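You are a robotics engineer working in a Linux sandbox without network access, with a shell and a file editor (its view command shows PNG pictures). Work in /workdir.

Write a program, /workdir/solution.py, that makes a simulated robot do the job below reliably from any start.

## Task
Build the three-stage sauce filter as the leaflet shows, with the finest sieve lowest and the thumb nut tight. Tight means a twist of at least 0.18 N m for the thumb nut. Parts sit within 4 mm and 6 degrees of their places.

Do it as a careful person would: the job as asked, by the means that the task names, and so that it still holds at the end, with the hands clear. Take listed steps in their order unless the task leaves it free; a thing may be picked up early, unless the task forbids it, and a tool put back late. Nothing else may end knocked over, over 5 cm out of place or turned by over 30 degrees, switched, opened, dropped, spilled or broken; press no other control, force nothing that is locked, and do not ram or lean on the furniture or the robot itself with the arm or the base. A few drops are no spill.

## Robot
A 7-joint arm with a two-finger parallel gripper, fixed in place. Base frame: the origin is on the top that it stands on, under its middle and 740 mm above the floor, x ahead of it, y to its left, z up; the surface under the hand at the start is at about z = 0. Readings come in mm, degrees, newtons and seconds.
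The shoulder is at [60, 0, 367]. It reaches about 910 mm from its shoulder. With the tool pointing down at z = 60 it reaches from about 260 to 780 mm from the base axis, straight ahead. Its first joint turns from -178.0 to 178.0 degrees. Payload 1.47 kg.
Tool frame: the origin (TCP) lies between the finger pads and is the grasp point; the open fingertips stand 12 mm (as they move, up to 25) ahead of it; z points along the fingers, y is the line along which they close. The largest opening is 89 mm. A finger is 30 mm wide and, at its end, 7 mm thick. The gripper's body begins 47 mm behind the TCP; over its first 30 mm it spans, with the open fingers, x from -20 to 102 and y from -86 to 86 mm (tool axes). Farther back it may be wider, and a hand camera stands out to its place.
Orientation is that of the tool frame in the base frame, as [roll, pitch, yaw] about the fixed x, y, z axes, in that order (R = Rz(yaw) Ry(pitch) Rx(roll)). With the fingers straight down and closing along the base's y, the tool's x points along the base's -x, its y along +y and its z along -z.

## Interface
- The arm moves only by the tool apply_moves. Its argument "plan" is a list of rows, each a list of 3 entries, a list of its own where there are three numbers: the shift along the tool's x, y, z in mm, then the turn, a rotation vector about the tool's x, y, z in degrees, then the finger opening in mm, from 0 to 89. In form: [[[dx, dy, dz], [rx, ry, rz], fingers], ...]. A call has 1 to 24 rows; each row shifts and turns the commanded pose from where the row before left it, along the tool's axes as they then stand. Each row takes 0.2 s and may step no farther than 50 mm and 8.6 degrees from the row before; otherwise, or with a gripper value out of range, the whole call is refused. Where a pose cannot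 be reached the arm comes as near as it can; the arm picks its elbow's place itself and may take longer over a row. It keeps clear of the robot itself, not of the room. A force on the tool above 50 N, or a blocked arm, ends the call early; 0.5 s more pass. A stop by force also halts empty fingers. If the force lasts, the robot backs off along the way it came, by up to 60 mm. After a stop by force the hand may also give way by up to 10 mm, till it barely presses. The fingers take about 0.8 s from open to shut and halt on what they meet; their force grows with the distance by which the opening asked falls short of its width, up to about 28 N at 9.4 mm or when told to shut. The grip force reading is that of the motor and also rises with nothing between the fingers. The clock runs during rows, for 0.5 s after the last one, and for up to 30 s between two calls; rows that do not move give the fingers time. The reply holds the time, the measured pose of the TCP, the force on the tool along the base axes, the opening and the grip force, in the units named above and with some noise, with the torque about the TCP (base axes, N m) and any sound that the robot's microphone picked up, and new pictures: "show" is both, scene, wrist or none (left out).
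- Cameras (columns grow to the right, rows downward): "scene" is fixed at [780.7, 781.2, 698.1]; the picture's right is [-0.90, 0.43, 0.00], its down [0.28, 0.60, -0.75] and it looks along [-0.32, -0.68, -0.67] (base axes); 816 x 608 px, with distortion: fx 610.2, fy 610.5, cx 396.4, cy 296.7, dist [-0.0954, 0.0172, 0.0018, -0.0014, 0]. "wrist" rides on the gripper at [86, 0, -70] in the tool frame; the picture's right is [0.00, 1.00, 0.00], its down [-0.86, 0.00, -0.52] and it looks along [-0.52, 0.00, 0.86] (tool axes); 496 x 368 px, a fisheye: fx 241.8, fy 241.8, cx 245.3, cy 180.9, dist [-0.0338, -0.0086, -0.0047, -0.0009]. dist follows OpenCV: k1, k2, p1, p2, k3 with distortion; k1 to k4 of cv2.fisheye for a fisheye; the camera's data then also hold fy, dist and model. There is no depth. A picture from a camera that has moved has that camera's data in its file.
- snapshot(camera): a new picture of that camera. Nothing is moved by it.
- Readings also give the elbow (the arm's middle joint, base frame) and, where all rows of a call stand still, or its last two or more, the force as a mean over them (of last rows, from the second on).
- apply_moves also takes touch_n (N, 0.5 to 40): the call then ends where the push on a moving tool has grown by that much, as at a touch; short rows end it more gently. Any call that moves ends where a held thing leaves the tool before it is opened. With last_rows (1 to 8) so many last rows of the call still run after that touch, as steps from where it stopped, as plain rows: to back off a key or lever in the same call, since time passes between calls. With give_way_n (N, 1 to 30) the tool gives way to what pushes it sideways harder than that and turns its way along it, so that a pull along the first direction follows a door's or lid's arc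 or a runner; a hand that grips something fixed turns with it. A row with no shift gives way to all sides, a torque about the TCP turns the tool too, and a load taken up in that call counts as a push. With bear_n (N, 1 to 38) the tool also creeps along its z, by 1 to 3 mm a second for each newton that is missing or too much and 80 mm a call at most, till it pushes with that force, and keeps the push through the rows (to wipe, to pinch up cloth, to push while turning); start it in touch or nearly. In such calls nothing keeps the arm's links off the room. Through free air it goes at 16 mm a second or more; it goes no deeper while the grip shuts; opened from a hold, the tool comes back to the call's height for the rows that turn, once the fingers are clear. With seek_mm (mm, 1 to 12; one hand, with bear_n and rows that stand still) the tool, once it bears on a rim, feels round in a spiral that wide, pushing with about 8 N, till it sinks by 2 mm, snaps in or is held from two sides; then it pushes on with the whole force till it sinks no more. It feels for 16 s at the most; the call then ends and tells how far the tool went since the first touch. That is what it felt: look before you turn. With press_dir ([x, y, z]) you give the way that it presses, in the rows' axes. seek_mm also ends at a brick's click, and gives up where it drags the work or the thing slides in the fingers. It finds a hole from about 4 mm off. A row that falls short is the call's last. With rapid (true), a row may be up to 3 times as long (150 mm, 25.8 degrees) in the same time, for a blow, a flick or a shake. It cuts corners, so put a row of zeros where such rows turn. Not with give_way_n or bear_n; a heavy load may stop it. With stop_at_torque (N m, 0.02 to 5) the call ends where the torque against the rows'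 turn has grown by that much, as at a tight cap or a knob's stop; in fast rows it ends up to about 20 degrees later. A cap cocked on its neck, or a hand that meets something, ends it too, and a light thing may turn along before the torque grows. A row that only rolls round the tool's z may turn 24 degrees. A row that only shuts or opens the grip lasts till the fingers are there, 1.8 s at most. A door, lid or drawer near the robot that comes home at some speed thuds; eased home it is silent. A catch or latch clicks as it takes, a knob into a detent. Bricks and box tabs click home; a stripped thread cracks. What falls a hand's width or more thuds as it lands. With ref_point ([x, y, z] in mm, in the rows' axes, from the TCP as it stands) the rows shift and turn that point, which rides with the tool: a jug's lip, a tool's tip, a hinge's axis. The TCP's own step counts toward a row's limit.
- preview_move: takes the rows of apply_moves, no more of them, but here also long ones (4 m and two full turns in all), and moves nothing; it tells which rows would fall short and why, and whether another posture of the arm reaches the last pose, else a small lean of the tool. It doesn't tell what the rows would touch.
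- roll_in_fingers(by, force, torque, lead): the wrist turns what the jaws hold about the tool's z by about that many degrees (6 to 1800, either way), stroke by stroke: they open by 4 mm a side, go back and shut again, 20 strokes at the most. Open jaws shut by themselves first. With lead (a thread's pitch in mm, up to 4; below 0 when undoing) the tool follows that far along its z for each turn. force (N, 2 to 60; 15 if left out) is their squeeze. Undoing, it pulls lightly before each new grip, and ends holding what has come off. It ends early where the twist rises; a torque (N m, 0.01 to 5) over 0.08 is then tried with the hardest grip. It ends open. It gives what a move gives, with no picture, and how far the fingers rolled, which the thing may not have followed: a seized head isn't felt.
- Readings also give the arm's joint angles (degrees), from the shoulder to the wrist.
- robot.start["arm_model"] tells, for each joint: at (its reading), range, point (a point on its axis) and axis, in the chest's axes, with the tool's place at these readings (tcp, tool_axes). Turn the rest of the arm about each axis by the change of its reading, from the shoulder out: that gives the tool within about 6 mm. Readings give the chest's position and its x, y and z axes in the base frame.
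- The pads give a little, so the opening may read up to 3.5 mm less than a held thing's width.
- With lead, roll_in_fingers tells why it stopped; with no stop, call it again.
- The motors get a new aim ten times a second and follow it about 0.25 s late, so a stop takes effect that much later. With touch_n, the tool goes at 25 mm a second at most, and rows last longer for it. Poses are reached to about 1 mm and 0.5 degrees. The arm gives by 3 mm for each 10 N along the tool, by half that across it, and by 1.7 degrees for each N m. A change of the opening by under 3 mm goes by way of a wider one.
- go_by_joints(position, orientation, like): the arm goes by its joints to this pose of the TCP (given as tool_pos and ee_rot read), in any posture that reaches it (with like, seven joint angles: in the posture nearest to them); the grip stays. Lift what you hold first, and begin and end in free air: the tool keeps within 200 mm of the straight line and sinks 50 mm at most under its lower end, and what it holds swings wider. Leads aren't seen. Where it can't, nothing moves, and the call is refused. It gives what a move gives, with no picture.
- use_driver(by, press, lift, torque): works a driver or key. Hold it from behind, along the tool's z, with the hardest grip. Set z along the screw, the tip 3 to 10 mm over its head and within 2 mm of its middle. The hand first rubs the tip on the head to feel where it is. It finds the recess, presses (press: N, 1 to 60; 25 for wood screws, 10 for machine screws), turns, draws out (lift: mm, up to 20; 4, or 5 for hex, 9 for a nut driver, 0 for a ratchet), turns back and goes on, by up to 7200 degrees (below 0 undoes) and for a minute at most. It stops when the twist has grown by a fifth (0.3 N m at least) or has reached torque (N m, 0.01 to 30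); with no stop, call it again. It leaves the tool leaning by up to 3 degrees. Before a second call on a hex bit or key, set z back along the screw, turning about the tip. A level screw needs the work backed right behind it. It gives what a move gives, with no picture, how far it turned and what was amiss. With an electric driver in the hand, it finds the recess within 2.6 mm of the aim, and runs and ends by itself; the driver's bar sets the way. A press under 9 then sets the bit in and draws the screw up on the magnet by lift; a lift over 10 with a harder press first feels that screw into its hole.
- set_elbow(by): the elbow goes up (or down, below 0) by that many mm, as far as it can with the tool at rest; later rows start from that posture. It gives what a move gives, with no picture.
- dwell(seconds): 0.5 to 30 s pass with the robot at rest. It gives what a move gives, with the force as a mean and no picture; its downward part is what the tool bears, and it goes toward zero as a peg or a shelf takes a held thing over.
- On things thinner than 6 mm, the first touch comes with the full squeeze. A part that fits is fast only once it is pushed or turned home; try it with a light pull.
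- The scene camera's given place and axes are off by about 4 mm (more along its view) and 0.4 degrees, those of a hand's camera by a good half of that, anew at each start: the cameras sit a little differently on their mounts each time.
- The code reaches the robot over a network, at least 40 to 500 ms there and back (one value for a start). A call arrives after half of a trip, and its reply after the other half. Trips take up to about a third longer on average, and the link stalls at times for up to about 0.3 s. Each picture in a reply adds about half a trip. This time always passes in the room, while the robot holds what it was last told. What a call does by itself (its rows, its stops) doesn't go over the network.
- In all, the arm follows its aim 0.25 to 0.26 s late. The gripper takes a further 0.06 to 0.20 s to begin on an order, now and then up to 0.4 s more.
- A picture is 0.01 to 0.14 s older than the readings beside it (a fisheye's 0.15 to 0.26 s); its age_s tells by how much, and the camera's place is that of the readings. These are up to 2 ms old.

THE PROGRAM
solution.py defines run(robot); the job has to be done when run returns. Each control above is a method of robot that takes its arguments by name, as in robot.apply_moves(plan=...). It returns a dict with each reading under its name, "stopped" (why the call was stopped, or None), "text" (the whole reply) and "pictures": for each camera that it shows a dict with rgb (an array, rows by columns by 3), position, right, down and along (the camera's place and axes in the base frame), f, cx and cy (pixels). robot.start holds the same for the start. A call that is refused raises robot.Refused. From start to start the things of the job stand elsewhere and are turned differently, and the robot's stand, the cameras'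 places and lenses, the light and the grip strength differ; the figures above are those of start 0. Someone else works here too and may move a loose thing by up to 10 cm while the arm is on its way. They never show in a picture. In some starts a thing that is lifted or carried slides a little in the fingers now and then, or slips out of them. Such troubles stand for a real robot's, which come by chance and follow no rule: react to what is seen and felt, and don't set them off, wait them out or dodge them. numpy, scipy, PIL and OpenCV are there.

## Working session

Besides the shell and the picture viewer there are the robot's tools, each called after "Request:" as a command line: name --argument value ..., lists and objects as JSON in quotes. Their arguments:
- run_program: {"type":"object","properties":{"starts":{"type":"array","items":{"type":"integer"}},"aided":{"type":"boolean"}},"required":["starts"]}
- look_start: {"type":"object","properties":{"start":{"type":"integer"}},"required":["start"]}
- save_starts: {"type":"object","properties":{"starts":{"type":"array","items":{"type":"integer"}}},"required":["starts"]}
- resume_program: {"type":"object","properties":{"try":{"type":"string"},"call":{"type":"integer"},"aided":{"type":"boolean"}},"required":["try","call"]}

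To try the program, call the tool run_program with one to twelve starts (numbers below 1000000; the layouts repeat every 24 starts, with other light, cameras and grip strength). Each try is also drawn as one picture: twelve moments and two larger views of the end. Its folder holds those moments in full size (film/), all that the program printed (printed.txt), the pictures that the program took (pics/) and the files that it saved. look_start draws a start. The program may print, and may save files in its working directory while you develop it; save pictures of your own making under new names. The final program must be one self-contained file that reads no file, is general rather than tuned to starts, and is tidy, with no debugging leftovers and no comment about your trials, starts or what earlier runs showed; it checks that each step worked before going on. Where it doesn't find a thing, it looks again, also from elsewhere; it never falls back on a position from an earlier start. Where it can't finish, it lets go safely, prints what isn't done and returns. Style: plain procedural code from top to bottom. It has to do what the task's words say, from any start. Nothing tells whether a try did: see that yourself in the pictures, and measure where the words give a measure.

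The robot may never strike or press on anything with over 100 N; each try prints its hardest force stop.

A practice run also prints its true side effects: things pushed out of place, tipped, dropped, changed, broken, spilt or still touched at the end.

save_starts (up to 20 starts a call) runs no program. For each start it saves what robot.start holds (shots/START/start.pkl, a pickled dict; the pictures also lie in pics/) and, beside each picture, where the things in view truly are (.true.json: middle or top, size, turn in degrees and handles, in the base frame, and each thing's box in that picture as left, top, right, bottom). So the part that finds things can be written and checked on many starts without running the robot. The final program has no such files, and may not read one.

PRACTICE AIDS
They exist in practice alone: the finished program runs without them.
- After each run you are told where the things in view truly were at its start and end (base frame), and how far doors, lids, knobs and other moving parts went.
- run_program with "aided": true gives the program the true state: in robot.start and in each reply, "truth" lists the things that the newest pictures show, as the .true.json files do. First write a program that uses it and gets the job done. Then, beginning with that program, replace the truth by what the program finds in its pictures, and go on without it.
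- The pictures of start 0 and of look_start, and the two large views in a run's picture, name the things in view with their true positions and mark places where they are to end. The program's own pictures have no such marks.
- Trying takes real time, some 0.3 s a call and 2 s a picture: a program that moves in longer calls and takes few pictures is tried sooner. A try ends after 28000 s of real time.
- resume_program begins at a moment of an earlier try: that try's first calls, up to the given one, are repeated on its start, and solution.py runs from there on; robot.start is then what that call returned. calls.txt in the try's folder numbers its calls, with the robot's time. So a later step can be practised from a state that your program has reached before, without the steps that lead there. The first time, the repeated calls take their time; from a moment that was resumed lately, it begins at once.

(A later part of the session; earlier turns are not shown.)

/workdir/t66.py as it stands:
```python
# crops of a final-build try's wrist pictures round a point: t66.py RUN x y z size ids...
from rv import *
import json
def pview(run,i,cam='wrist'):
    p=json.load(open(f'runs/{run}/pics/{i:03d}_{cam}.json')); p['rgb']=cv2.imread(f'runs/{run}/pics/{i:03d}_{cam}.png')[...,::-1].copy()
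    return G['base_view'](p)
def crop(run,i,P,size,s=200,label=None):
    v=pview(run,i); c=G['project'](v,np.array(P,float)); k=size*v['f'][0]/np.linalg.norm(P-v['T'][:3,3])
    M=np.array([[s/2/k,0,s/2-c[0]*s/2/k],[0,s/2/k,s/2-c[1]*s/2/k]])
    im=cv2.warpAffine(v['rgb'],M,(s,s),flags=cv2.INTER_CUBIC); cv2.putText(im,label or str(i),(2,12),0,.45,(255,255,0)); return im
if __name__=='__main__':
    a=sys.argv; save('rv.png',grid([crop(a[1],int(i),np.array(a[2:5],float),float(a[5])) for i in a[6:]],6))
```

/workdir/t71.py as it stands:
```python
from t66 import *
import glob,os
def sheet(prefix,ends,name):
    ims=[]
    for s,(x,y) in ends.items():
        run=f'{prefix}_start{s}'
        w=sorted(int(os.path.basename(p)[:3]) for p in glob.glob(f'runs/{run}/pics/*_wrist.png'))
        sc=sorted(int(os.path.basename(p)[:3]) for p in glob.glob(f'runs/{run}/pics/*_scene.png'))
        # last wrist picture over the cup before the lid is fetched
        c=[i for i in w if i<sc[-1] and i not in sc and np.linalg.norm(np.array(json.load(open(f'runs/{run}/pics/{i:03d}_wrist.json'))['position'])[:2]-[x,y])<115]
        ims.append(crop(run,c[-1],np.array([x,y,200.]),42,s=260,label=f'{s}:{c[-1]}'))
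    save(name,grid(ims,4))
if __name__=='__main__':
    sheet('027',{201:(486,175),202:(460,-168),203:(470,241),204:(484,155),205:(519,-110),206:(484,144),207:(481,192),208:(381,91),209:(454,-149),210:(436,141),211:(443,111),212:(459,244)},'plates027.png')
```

View /workdir/my/plates.png

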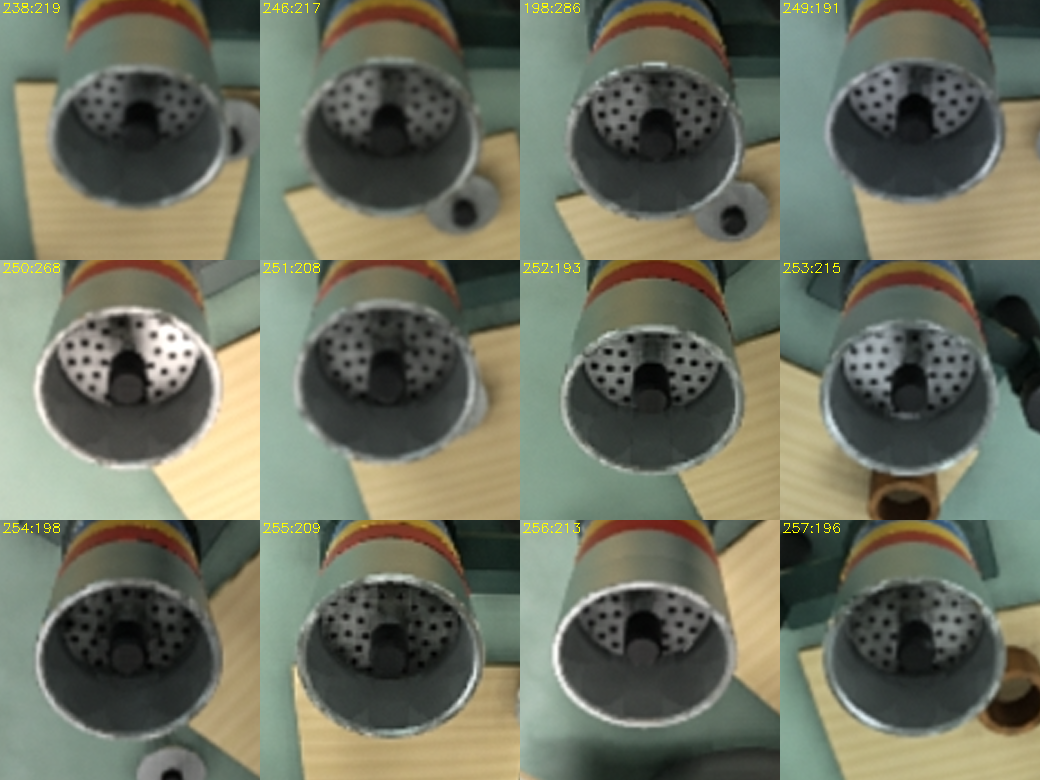

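View /workdir/runs/035_start250/film.png

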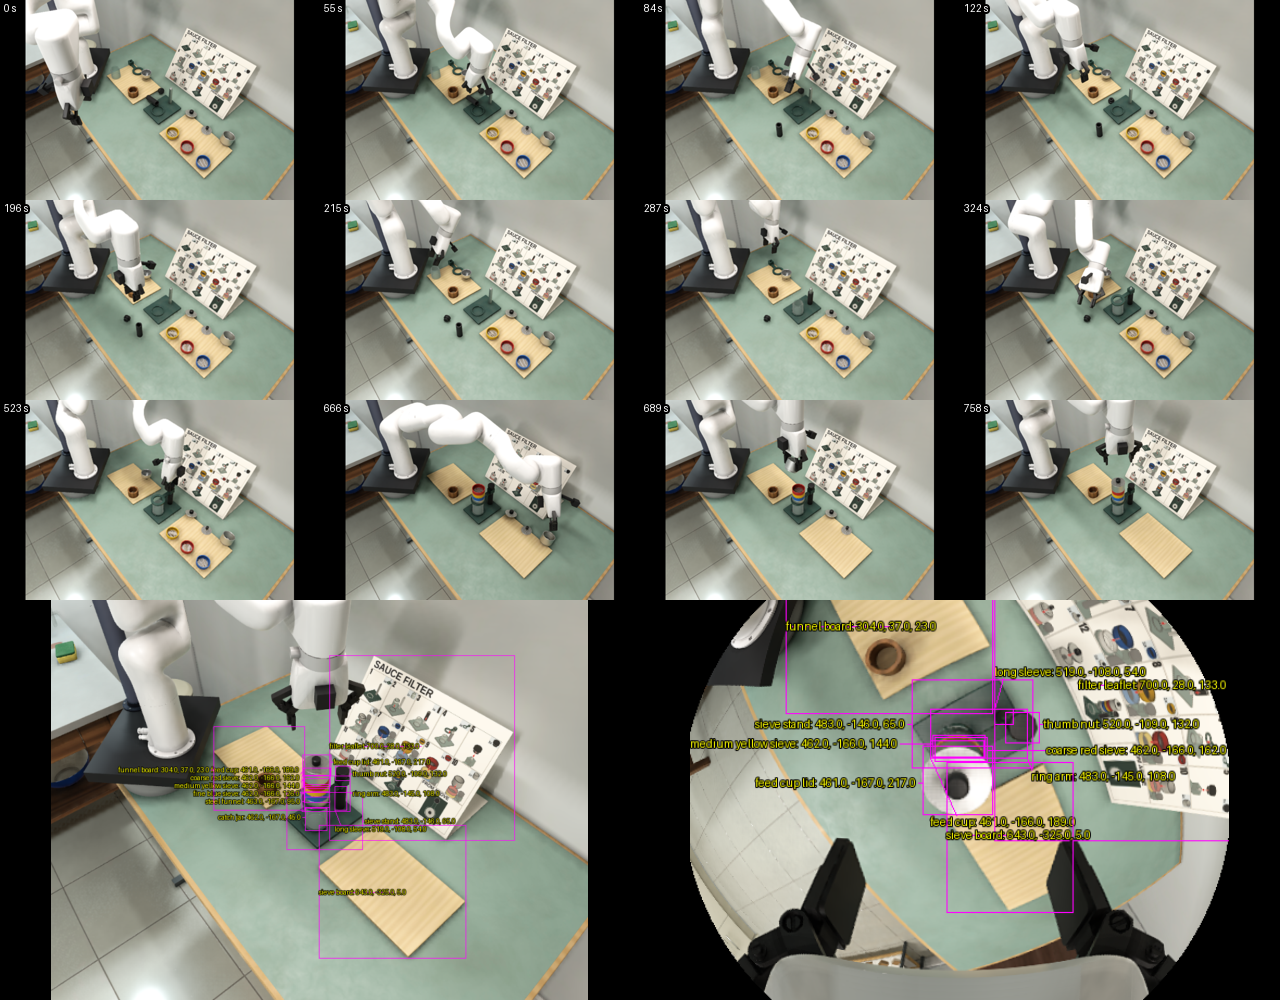

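Request:
run_program --starts '[258,259,260,261,262,263,264,265,266,267,268,269]'

```text
start 258: the program ran to its end; ended at 527 s after 183 calls; force stops 0; side effects: none; picture: runs/036_start258/film.png
truly, at the start (base frame, mm): sieve stand middle [454.0, 125.0, 65.0], turned -139.0 degrees; catch jar middle [665.0, 392.0, 42.0], turned -137.0 degrees; long sleeve middle [567.0, 84.0, 41.0], turned -43.0 degrees; ring arm middle [762.0, 295.0, 23.0], turned -32.0 degrees; steel funnel middle [533.0, 269.0, 38.0], turned -137.0 degrees; fine blue sieve middle [171.0, -69.0, 23.0], turned -135.0 degrees; medium yellow sieve middle [356.0, 43.0, 23.0], turned -85.0 degrees; coarse red sieve middle [259.0, -10.0, 23.0], turned 153.0 degrees; feed cup middle [233.0, -218.0, 28.0], turned 114.0 degrees; splash plate middle [284.0, -116.0, 26.0], turned -70.0 degrees; feed cup lid middle [400.0, -47.0, 24.0], turned -114.0 degrees; thumb nut middle [597.0, 132.0, 22.0], turned -30.0 degrees; funnel board middle [633.0, 287.0, 23.0], turned -137.0 degrees
truly, at the end (base frame, mm): sieve stand middle [455.0, 123.0, 65.0], turned -140.0 degrees; catch jar middle [435.0, 148.0, 45.0], turned 127.0 degrees; long sleeve middle [489.0, 84.0, 54.0], turned 28.0 degrees; ring arm middle [455.0, 123.0, 108.0], turned -140.0 degrees; steel funnel middle [435.0, 147.0, 95.0], turned -97.0 degrees; fine blue sieve middle [435.0, 147.0, 126.0], turned -110.0 degrees; medium yellow sieve middle [436.0, 148.0, 144.0], turned -60.0 degrees; coarse red sieve middle [436.0, 147.0, 162.0], turned 164.0 degrees; feed cup middle [435.0, 147.0, 189.0], turned -83.0 degrees; feed cup lid middle [435.0, 146.0, 217.0], turned -89.0 degrees; thumb nut middle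 [488.0, 83.0, 132.0], turned 152.0 degrees; filter leaflet middle [655.0, -87.0, 133.0], turned -134.0 degrees; funnel board middle [633.0, 287.0, 23.0], turned -137.0 degrees; sieve board middle [276.0, -42.0, 5.0], turned -135.0 degrees
The filter is built and the thumb nut is tight.

start 259: the program ran to its end; ended at 654 s after 218 calls; force stops 0; side effects: none; picture: runs/036_start259/film.png
truly, at the start (base frame, mm): sieve stand middle [463.0, 92.0, 65.0], turned -136.0 degrees; catch jar middle [643.0, 403.0, 42.0], turned -135.0 degrees; long sleeve middle [635.0, 197.0, 51.0], turned -134.0 degrees; ring arm middle [677.0, 298.0, 23.0], turned 135.0 degrees; steel funnel middle [732.0, 221.0, 26.0], turned -23.0 degrees; fine blue sieve middle [173.0, -81.0, 23.0], turned -140.0 degrees; medium yellow sieve middle [278.0, 57.0, 23.0], turned -80.0 degrees; coarse red sieve middle [285.0, -67.0, 23.0], turned 177.0 degrees; feed cup middle [234.0, -154.0, 32.0], turned -140.0 degrees; splash plate middle [282.0, -225.0, 16.0], turned 97.0 degrees; feed cup lid middle [376.0, -34.0, 24.0], turned -140.0 degrees; thumb nut middle [561.0, 134.0, 15.0], turned 56.0 degrees; filter leaflet middle [628.0, -95.0, 133.0], turned -131.0 degrees; sieve board middle [279.0, -63.0, 5.0], turned -140.0 degrees
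truly, at the end (base frame, mm): sieve stand middle [461.0, 88.0, 65.0], turned -140.0 degrees; catch jar middle [443.0, 110.0, 45.0], turned 150.0 degrees; long sleeve middle [495.0, 47.0, 54.0], turned -175.0 degrees; ring arm middle [462.0, 87.0, 108.0], turned -140.0 degrees; steel funnel middle [441.0, 110.0, 95.0], turned -58.0 degrees; fine blue sieve middle [441.0, 110.0, 126.0], turned -130.0 degrees; medium yellow sieve middle [442.0, 109.0, 144.0], turned -69.0 degrees; coarse red sieve middle [442.0, 110.0, 162.0], turned -158.0 degrees; feed cup middle [443.0, 110.0, 189.0], turned -100.0 degrees; feed cup lid middle [443.0, 109.0, 217.0], turned -129.0 degrees; thumb nut middle [495.0, 47.0, 132.0], turned 85.0 degrees; filter leaflet middle [628.0, -95.0, 133.0], turned -131.0 degrees; sieve board middle [279.0, -63.0, 5.0], turned -140.0 degrees; funnel board middle [615.0, 297.0, 23.0], turned -135.0 degrees
The arm slipped out of the fingers.
The filter is built and the thumb nut is tight.

start 260: the program ran to its end; ended at 577 s after 191 calls; force stops 0; side effects: none; picture: runs/036_start260/film.png
truly, at the start (base frame, mm): sieve stand middle [478.0, 221.0, 65.0], turned -139.0 degrees; catch jar middle [679.0, 509.0, 42.0], turned -135.0 degrees; long sleeve middle [615.0, 446.0, 51.0], turned -135.0 degrees; ring arm middle [788.0, 362.0, 18.0], turned 143.0 degrees; steel funnel middle [605.0, 282.0, 36.0], turned -167.0 degrees; fine blue sieve middle [192.0, 15.0, 23.0], turned -135.0 degrees; medium yellow sieve middle [324.0, 146.0, 23.0], turned -135.0 degrees; coarse red sieve middle [228.0, 117.0, 21.0], turned -73.0 degrees; feed cup middle [259.0, -53.0, 32.0], turned -135.0 degrees; splash plate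 middle [302.0, -133.0, 16.0], turned 83.0 degrees; feed cup lid middle [334.0, 11.0, 24.0], turned 117.0 degrees; thumb nut middle [501.0, 80.0, 12.0], turned 45.0 degrees; filter leaflet middle [693.0, 34.0, 133.0], turned -137.0 degrees; sieve board middle [297.0, 41.0, 5.0], turned -135.0 degrees
truly, at the end (base frame, mm): sieve stand middle [477.0, 218.0, 65.0], turned -141.0 degrees; catch jar middle [459.0, 243.0, 45.0], turned 99.0 degrees; long sleeve middle [511.0, 178.0, 54.0], turned -150.0 degrees; ring arm middle [478.0, 218.0, 108.0], turned -141.0 degrees; steel funnel middle [460.0, 242.0, 95.0], turned -160.0 degrees; fine blue sieve middle [459.0, 243.0, 126.0], turned -128.0 degrees; medium yellow sieve middle [459.0, 243.0, 144.0], turned -158.0 degrees; coarse red sieve middle [458.0, 243.0, 162.0], turned -92.0 degrees; feed cup middle [458.0, 243.0, 189.0], turned -97.0 degrees; feed cup lid middle [459.0, 243.0, 217.0], turned 125.0 degrees; thumb nut middle [510.0, 177.0, 132.0], turned 22.0 degrees; filter leaflet middle [693.0, 34.0, 133.0], turned -137.0 degrees; funnel board middle [650.0, 403.0, 23.0], turned -135.0 degrees; sieve board middle [297.0, 41.0, 5.0], turned -135.0 degrees
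The filter is built and the thumb nut is tight.

start 261: the program ran to its end; ended at 603 s after 204 calls; force stops 0; side effects: none; picture: runs/036_start261/film.png
truly, at the start (base frame, mm): sieve stand middle [424.0, 65.0, 65.0], turned -137.0 degrees; catch jar middle [722.0, 223.0, 32.0], turned -143.0 degrees; long sleeve middle [522.0, 170.0, 51.0], turned 57.0 degrees; ring arm middle [649.0, 265.0, 23.0], turned 135.0 degrees; steel funnel middle [488.0, 243.0, 38.0], turned -135.0 degrees; fine blue sieve middle [200.0, 81.0, 13.0], turned 60.0 degrees; medium yellow sieve middle [249.0, -242.0, 14.0], turned 179.0 degrees; coarse red sieve middle [202.0, -39.0, 23.0], turned -135.0 degrees; feed cup middle [203.0, -172.0, 32.0], turned -135.0 degrees; splash plate middle [256.0, -96.0, 26.0], turned -65.0 degrees; feed cup lid middle [306.0, 11.0, 24.0], turned -90.0 degrees; thumb nut middle [578.0, 92.0, 15.0], turned 108.0 degrees; filter leaflet middle [594.0, -111.0, 133.0], turned -140.0 degrees; sieve board middle [240.0, -78.0, 5.0], turned -135.0 degrees
truly, at the end (base frame, mm): sieve stand middle [424.0, 64.0, 65.0], turned -137.0 degrees; catch jar middle [403.0, 87.0, 45.0], turned 170.0 degrees; long sleeve middle [460.0, 25.0, 54.0], turned 40.0 degrees; ring arm middle [424.0, 64.0, 108.0], turned -138.0 degrees; steel funnel middle [404.0, 87.0, 95.0], turned 118.0 degrees; fine blue sieve middle [404.0, 87.0, 126.0], turned 89.0 degrees; medium yellow sieve middle [403.0, 87.0, 144.0], turned -139.0 degrees; coarse red sieve middle [403.0, 88.0, 162.0], turned -107.0 degrees; feed cup middle [403.0, 88.0, 189.0], turned -1.0 degrees; feed cup lid middle [404.0, 87.0, 217.0], turned -78.0 degrees;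 thumb nut middle [459.0, 26.0, 132.0], turned 102.0 degrees; filter leaflet middle [594.0, -111.0, 133.0], turned -140.0 degrees; sieve board middle [240.0, -78.0, 5.0], turned -135.0 degrees; funnel board middle [587.0, 264.0, 23.0], turned -135.0 degrees
The filter is built and the thumb nut is tight.

start 262: the program ran to its end; ended at 592 s after 194 calls; force stops 0; side effects: none; picture: runs/036_start262/film.png
truly, at the start (base frame, mm): sieve stand middle [500.0, 154.0, 65.0], turned -131.0 degrees; catch jar middle [679.0, 438.0, 42.0], turned -135.0 degrees; long sleeve middle [615.0, 375.0, 51.0], turned -135.0 degrees; ring arm middle [712.0, 333.0, 23.0], turned 135.0 degrees; steel funnel middle [561.0, 262.0, 36.0], turned 48.0 degrees; fine blue sieve middle [210.0, -30.0, 23.0], turned -135.0 degrees; medium yellow sieve middle [340.0, 102.0, 23.0], turned -135.0 degrees; coarse red sieve middle [281.0, 30.0, 23.0], turned 37.0 degrees; feed cup middle [302.0, -145.0, 32.0], turned 68.0 degrees; splash plate middle [403.0, -66.0, 22.0], turned -125.0 degrees; feed cup lid middle [438.0, 25.0, 24.0], turned 105.0 degrees; thumb nut middle [639.0, 158.0, 15.0], turned -157.0 degrees; filter leaflet middle [644.0, -46.0, 133.0], turned -139.0 degrees; sieve board middle [314.0, -3.0, 5.0], turned -135.0 degrees
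truly, at the end (base frame, mm): sieve stand middle [501.0, 154.0, 65.0], turned -132.0 degrees; catch jar middle [478.0, 174.0, 45.0], turned 107.0 degrees; long sleeve middle [540.0, 118.0, 54.0], turned -134.0 degrees; ring arm middle [501.0, 153.0, 108.0], turned -132.0 degrees; steel funnel middle [478.0, 175.0, 95.0], turned 96.0 degrees; fine blue sieve middle [479.0, 175.0, 126.0], turned -103.0 degrees; medium yellow sieve middle [479.0, 175.0, 144.0], turned -117.0 degrees; coarse red sieve middle [479.0, 176.0, 162.0], turned 55.0 degrees; feed cup middle [479.0, 175.0, 189.0], turned 116.0 degrees; feed cup lid middle [479.0, 176.0, 217.0], turned -72.0 degrees; thumb nut middle [540.0, 119.0, 132.0], turned 96.0 degrees; filter leaflet middle [644.0, -46.0, 133.0], turned -139.0 degrees; funnel board middle [651.0, 332.0, 23.0], turned -135.0 degrees; sieve board middle [314.0, -3.0, 5.0], turned -135.0 degrees
The filter is built and the thumb nut is tight.

start 263: the program ran to its end; ended at 621 s after 195 calls; force stops 0; side effects: none; picture: runs/036_start263/film.png
truly, at the start (base frame, mm): sieve stand middle [492.0, -159.0, 65.0], turned 129.0 degrees; catch jar middle [198.0, 42.0, 42.0], turned -45.0 degrees; long sleeve middle [406.0, 85.0, 41.0], turned -155.0 degrees; ring arm middle [271.0, 162.0, 23.0], turned -148.0 degrees; steel funnel middle [325.0, -85.0, 38.0], turned -45.0 degrees; fine blue sieve middle [670.0, -307.0, 23.0], turned 151.0 degrees; medium yellow sieve middle [539.0, -298.0, 23.0], turned -45.0 degrees; coarse red sieve middle [588.0, -382.0, 23.0], turned -25.0 degrees; feed cup middle [738.0, -363.0, 32.0], turned -45.0 degrees; splash plate middle [797.0, -309.0, 20.0], turned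 91.0 degrees; feed cup lid middle [606.0, -231.0, 24.0], turned -45.0 degrees; thumb nut middle [421.0, 8.0, 22.0], turned 70.0 degrees
truly, at the end (base frame, mm): sieve stand middle [489.0, -160.0, 65.0], turned 127.0 degrees; catch jar middle [513.0, -142.0, 45.0], turned -68.0 degrees; long sleeve middle [447.0, -190.0, 54.0], turned 155.0 degrees; ring arm middle [489.0, -160.0, 108.0], turned 126.0 degrees; steel funnel middle [513.0, -141.0, 95.0], turned -29.0 degrees; fine blue sieve middle [513.0, -141.0, 126.0], turned 176.0 degrees; medium yellow sieve middle [513.0, -142.0, 144.0], turned -23.0 degrees; coarse red sieve middle [512.0, -142.0, 162.0], turned -18.0 degrees; feed cup middle [512.0, -142.0, 189.0], turned -19.0 degrees; feed cup lid middle [511.0, -141.0, 217.0], turned -53.0 degrees; thumb nut middle [447.0, -191.0, 132.0], turned 91.0 degrees; filter leaflet middle [693.0, 35.0, 133.0], turned -47.0 degrees; sieve board middle [643.0, -325.0, 5.0], turned -45.0 degrees; funnel board middle [304.0, 15.0, 23.0], turned -45.0 degrees
The filter is built and the thumb nut is tight.

start 264: the program ran to its end; ended at 564 s after 186 calls; force stops 0; side effects: none; picture: runs/036_start264/film.png
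truly, at the start (base frame, mm): sieve stand middle [501.0, 168.0, 65.0], turned -134.0 degrees; catch jar middle [685.0, 431.0, 42.0], turned -136.0 degrees; long sleeve middle [484.0, 361.0, 41.0], turned -40.0 degrees; ring arm middle [717.0, 325.0, 23.0], turned 134.0 degrees; steel funnel middle [556.0, 306.0, 38.0], turned -136.0 degrees; fine blue sieve middle [272.0, 2.0, 23.0], turned -44.0 degrees; medium yellow sieve middle [375.0, 67.0, 23.0], turned 87.0 degrees; coarse red sieve middle [255.0, 144.0, 13.0], turned -54.0 degrees; feed cup middle [336.0, -162.0, 22.0], turned -62.0 degrees; splash plate middle [262.0, -108.0, 26.0], turned -107.0 degrees; feed cup lid middle [474.0, 12.0, 20.0], turned 65.0 degrees; thumb nut middle [588.0, 230.0, 22.0], turned -20.0 degrees; filter leaflet middle [708.0, -20.0, 133.0], turned -133.0 degrees; sieve board middle [311.0, -7.0, 5.0], turned -135.0 degrees
truly, at the end (base frame, mm): sieve stand middle [501.0, 166.0, 65.0], turned -137.0 degrees; catch jar middle [480.0, 188.0, 45.0], turned 103.0 degrees; long sleeve middle [537.0, 127.0, 54.0], turned -97.0 degrees; ring arm middle [502.0, 165.0, 108.0], turned -137.0 degrees; steel funnel middle [483.0, 188.0, 95.0], turned -123.0 degrees; fine blue sieve middle [483.0, 189.0, 126.0], turned -30.0 degrees; medium yellow sieve middle [484.0, 189.0, 144.0], turned 115.0 degrees; coarse red sieve middle [484.0, 189.0, 162.0], turned -42.0 degrees; feed cup middle [484.0, 189.0, 189.0], turned -33.0 degrees; feed cup lid middle [483.0, 189.0, 217.0], turned 77.0 degrees; thumb nut middle [537.0, 128.0, 132.0], turned 43.0 degrees; filter leaflet middle [708.0, -20.0, 133.0], turned -133.0 degrees; funnel board middle [655.0, 326.0, 23.0], turned -136.0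 degrees; sieve board middle [311.0, -7.0, 5.0], turned -135.0 degrees
The filter is built and the thumb nut is tight.

start 265: the program ran to its end; ended at 554 s after 178 calls; force stops 0; side effects: none; picture: runs/036_start265/film.png
truly, at the start (base frame, mm): sieve stand middle [513.0, 182.0, 65.0], turned -136.0 degrees; catch jar middle [803.0, 289.0, 32.0], turned 82.0 degrees; long sleeve middle [650.0, 410.0, 51.0], turned -135.0 degrees; ring arm middle [747.0, 369.0, 23.0], turned 135.0 degrees; steel funnel middle [595.0, 280.0, 36.0], turned 178.0 degrees; fine blue sieve middle [298.0, 69.0, 23.0], turned -44.0 degrees; medium yellow sieve middle [378.0, 134.0, 23.0], turned -136.0 degrees; coarse red sieve middle [357.0, -141.0, 13.0], turned 14.0 degrees; feed cup middle [296.0, -81.0, 32.0], turned 37.0 degrees; splash plate middle [397.0, -42.0, 26.0], turned 23.0 degrees; feed cup lid middle [472.0, 29.0, 24.0], turned 89.0 degrees; thumb nut middle [696.0, 256.0, 22.0], turned -89.0 degrees; sieve board middle [349.0, 30.0, 5.0], turned -136.0 degrees
truly, at the end (base frame, mm): sieve stand middle [514.0, 181.0, 65.0], turned -138.0 degrees; catch jar middle [495.0, 203.0, 45.0], turned -27.0 degrees; long sleeve middle [549.0, 141.0, 54.0], turned -138.0 degrees; ring arm middle [515.0, 180.0, 108.0], turned -139.0 degrees; steel funnel middle [495.0, 203.0, 95.0], turned -170.0 degrees; fine blue sieve middle [494.0, 204.0, 126.0], turned -47.0 degrees; medium yellow sieve middle [494.0, 204.0, 144.0], turned -155.0 degrees; coarse red sieve middle [495.0, 205.0, 162.0], turned 56.0 degrees; feed cup middle [495.0, 206.0, 189.0], turned 79.0 degrees; feed cup lid middle [495.0, 205.0, 217.0], turned 115.0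 degrees; thumb nut middle [549.0, 141.0, 132.0], turned -52.0 degrees; filter leaflet middle [718.0, -17.0, 133.0], turned -131.0 degrees; sieve board middle [349.0, 30.0, 5.0], turned -136.0 degrees; funnel board middle [686.0, 368.0, 23.0], turned -135.0 degrees
The filter is built and the thumb nut is tight.

start 266: the program ran to its end; ended at 586 s after 191 calls; force stops 0; side effects: none; picture: runs/036_start266/film.png
truly, at the start (base frame, mm): sieve stand middle [489.0, 156.0, 65.0], turned -126.0 degrees; catch jar middle [679.0, 439.0, 42.0], turned -135.0 degrees; long sleeve middle [615.0, 375.0, 51.0], turned -135.0 degrees; ring arm middle [777.0, 314.0, 22.0], turned -139.0 degrees; steel funnel middle [551.0, 311.0, 38.0], turned -135.0 degrees; fine blue sieve middle [247.0, -84.0, 23.0], turned -110.0 degrees; medium yellow sieve middle [257.0, 134.0, 13.0], turned 146.0 degrees; coarse red sieve middle [279.0, 38.0, 23.0], turned -135.0 degrees; feed cup middle [340.0, -150.0, 23.0], turned 18.0 degrees; splash plate middle [374.0, 94.0, 26.0], turned -148.0 degrees; feed cup lid middle [453.0, 14.0, 24.0], turned -35.0 degrees; thumb nut middle [659.0, 224.0, 22.0], turned -80.0 degrees; filter leaflet middle [674.0, -39.0, 133.0], turned -139.0 degrees; sieve board middle [318.0, 0.0, 5.0], turned -135.0 degrees
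truly, at the end (base frame, mm): sieve stand middle [489.0, 155.0, 65.0], turned -127.0 degrees; catch jar middle [465.0, 173.0, 45.0], turned -103.0 degrees; long sleeve middle [531.0, 124.0, 54.0], turned -172.0 degrees; ring arm middle [490.0, 155.0, 108.0], turned -127.0 degrees; steel funnel middle [467.0, 173.0, 95.0], turned -172.0 degrees; fine blue sieve middle [468.0, 173.0, 126.0], turned -88.0 degrees; medium yellow sieve middle [467.0, 173.0, 144.0], turned 167.0 degrees; coarse red sieve middle [467.0, 173.0, 162.0], turned -127.0 degrees; feed cup middle [466.0, 172.0, 189.0], turned 84.0 degrees; feed cup lid middle [465.0, 172.0, 217.0], turned -58.0 degrees; thumb nut middle [532.0, 123.0, 132.0], turned -132.0 degrees; filter leaflet middle [674.0, -39.0, 133.0], turned -139.0 degrees; sieve board middle [318.0, 0.0, 5.0], turned -135.0 degrees; funnel board middle [650.0, 333.0, 23.0], turned -135.0 degrees
The filter is built and the thumb nut is tight.

start 267: the program ran to its end; ended at 612 s after 195 calls; force stops 0; side effects: none; picture: runs/036_start267/film.png
truly, at the start (base frame, mm): sieve stand middle [450.0, 133.0, 65.0], turned -132.0 degrees; catch jar middle [637.0, 400.0, 42.0], turned -137.0 degrees; long sleeve middle [624.0, 208.0, 51.0], turned 153.0 degrees; ring arm middle [719.0, 242.0, 21.0], turned 37.0 degrees; steel funnel middle [506.0, 278.0, 38.0], turned -137.0 degrees; fine blue sieve middle [219.0, -18.0, 23.0], turned 60.0 degrees; medium yellow sieve middle [327.0, 37.0, 23.0], turned -45.0 degrees; coarse red sieve middle [211.0, 108.0, 13.0], turned 105.0 degrees; feed cup middle [306.0, -201.0, 22.0], turned 52.0 degrees; splash plate middle [304.0, -71.0, 26.0], turned -135.0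 degrees; feed cup lid middle [411.0, -33.0, 24.0], turned 29.0 degrees; thumb nut middle [536.0, 192.0, 22.0], turned -19.0 degrees; filter leaflet middle [629.0, -78.0, 133.0], turned -127.0 degrees; sieve board middle [276.0, -42.0, 5.0], turned -135.0 degrees
truly, at the end (base frame, mm): sieve stand middle [450.0, 126.0, 65.0], turned -134.0 degrees; catch jar middle [427.0, 148.0, 45.0], turned 179.0 degrees; long sleeve middle [487.0, 89.0, 54.0], turned -169.0 degrees; ring arm middle [450.0, 126.0, 108.0], turned -134.0 degrees; steel funnel middle [428.0, 148.0, 95.0], turned 119.0 degrees; fine blue sieve middle [428.0, 148.0, 126.0], turned 76.0 degrees; medium yellow sieve middle [427.0, 149.0, 144.0], turned -44.0 degrees; coarse red sieve middle [428.0, 149.0, 162.0], turned 70.0 degrees; feed cup middle [427.0, 150.0, 189.0], turned 127.0 degrees; feed cup lid middle [426.0, 150.0, 217.0], turned 62.0 degrees; thumb nut middle [487.0, 90.0, 132.0], turned 26.0 degrees; filter leaflet middle [629.0, -78.0, 133.0], turned -127.0 degrees; funnel board middle [605.0, 295.0, 23.0], turned -137.0 degrees; sieve board middle [276.0, -42.0, 5.0], turned -135.0 degrees
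The filter is built and the thumb nut is tight.

start 268: the program ran to its end; ended at 566 s after 196 calls; force stops 0; side effects: none; picture: runs/036_start268/film.png
truly, at the start (base frame, mm): sieve stand middle [266.0, -349.0, 65.0], turned -90.0 degrees; catch jar middle [187.0, -2.0, 42.0], turned -88.0 degrees; long sleeve middle [158.0, -293.0, 13.0], turned 178.0 degrees; ring arm middle [375.0, -48.0, 19.0], turned 117.0 degrees; steel funnel middle [194.0, -182.0, 38.0], turned -88.0 degrees; fine blue sieve middle [170.0, -678.0, 23.0], turned -90.0 degrees; medium yellow sieve middle [170.0, -492.0, 23.0], turned -90.0 degrees; coarse red sieve middle [148.0, -581.0, 23.0], turned -70.0 degrees; feed cup middle [303.0, -614.0, 32.0], turned 150.0 degrees; splash plate middle [360.0, -707.0, 16.0], turned -42.0 degrees; feed cup lid middle [300.0, -487.0, 24.0], turned 52.0 degrees; thumb nut middle [324.0, -183.0, 22.0], turned 41.0 degrees; filter leaflet middle [501.0, -352.0, 133.0], turned -87.0 degrees; sieve board middle [225.0, -585.0, 5.0], turned -90.0 degrees; funnel board middle [246.0, -94.0, 23.0], turned -88.0 degrees
truly, at the end (base frame, mm): sieve stand middle [267.0, -349.0, 65.0], turned -90.0 degrees; catch jar middle [236.0, -349.0, 45.0], turned -178.0 degrees; long sleeve middle [319.0, -350.0, 54.0], turned 41.0 degrees; ring arm middle [267.0, -349.0, 108.0], turned -90.0 degrees; steel funnel middle [236.0, -349.0, 95.0], turned -43.0 degrees; fine blue sieve middle [236.0, -349.0, 126.0], turned -147.0 degrees; medium yellow sieve middle [236.0, -348.0, 144.0], turned -90.0 degrees; coarse red sieve middle [235.0, -348.0, 162.0], turned -25.0 degrees; feed cup middle [235.0, -348.0, 189.0],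 turned 149.0 degrees; feed cup lid middle [234.0, -348.0, 217.0], turned 52.0 degrees; thumb nut middle [319.0, -349.0, 132.0], turned 101.0 degrees; filter leaflet middle [501.0, -352.0, 133.0], turned -87.0 degrees; sieve board middle [225.0, -585.0, 5.0], turned -90.0 degrees; funnel board middle [246.0, -94.0, 23.0], turned -88.0 degrees
The filter is built and the thumb nut is tight.

start 269: the program ran to its end; ended at 577 s after 183 calls; force stops 0; side effects: none; picture: runs/036_start269/film.png
truly, at the start (base frame, mm): sieve stand middle [507.0, -133.0, 65.0], turned -35.0 degrees; catch jar middle [198.0, 42.0, 42.0], turned -45.0 degrees; long sleeve middle [471.0, 15.0, 41.0], turned -144.0 degrees; ring arm middle [303.0, 76.0, 23.0], turned -135.0 degrees; steel funnel middle [404.0, -50.0, 36.0], turned -45.0 degrees; fine blue sieve middle [670.0, -430.0, 23.0], turned -45.0 degrees; medium yellow sieve middle [496.0, -383.0, 13.0], turned -162.0 degrees; coarse red sieve middle [604.0, -364.0, 23.0], turned -45.0 degrees; feed cup middle [810.0, -298.0, 22.0], turned -123.0 degrees; splash plate middle [672.0, -297.0, 26.0], turned -45.0 degrees; feed cup lid middle [608.0, -243.0, 24.0], turned 88.0 degrees; thumb nut middle [665.0, -180.0, 12.0], turned 108.0 degrees; filter leaflet middle [643.0, 87.0, 133.0], turned -49.0 degrees; funnel board middle [304.0, 14.0, 23.0], turned -45.0 degrees
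truly, at the end (base frame, mm): sieve stand middle [509.0, -130.0, 65.0], turned -30.0 degrees; catch jar middle [495.0, -156.0, 45.0], turned -90.0 degrees; long sleeve middle [535.0, -84.0, 54.0], turned -167.0 degrees; ring arm middle [509.0, -129.0, 108.0], turned -30.0 degrees; steel funnel middle [493.0, -156.0, 95.0], turned -61.0 degrees; fine blue sieve middle [493.0, -155.0, 126.0], turned -30.0 degrees; medium yellow sieve middle [493.0, -155.0, 144.0], turned -132.0 degrees; coarse red sieve middle [494.0, -155.0, 162.0], turned -30.0 degrees; feed cup middle [494.0, -154.0, 189.0], turned 116.0 degrees; feed cup lid middle [494.0, -155.0, 217.0], turned 88.0 degrees; thumb nut middle [535.0, -84.0, 132.0], turned 95.0 degrees; filter leaflet middle [643.0, 87.0, 133.0], turned -49.0 degrees; sieve board middle [643.0, -325.0, 5.0], turned -45.0 degrees; funnel board middle [304.0, 14.0, 23.0], turned -45.0 degrees
The filter is built and the thumb nut is tight.
```

```bash
cd /workdir && cmp solution.py final_035.py && echo same && grep -nE 'say\(|open\(|pickle|truth|imwrite|time\.sleep|^import|^from|print\(' solution.py; head -14 solution.py; python - <<'E'
from t71 import *
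sheet('036',{258:(435,147),259:(443,110),260:(458,243),261:(403,88),262:(479,175),263:(512,-142),264:(484,189),265:(495,206),266:(466,172),267:(427,150),268:(235,-348),269:(494,-154)},'plates.png')
E
```

```text
same
6:from functools import lru_cache
8:import numpy as np
9:import cv2
10:from scipy.spatial.transform import Rotation
1961:    print(f"The {name} slipped out of the fingers.")
2042:        print("The filter is built and the thumb nut is tight.")
2044:        print(f"Not done: {trouble}. Still to fit: {', '.join(name for name in ORDER if name not in fitted)}.")
"""Builds the three-stage sauce filter.

The parts are found by fitting their shapes to the edges in the pictures. Each is then taken, measured again in the
fingers, lowered into its mate till it touches, let go and looked at. The thumb nut is turned till its twist is reached.
"""
from functools import lru_cache

import numpy as np
import cv2
from scipy.spatial.transform import Rotation

UP = np.array([0.0, 0.0, 1.0])
DOWNWARD = np.diag([1.0, -1.0, -1.0])
```

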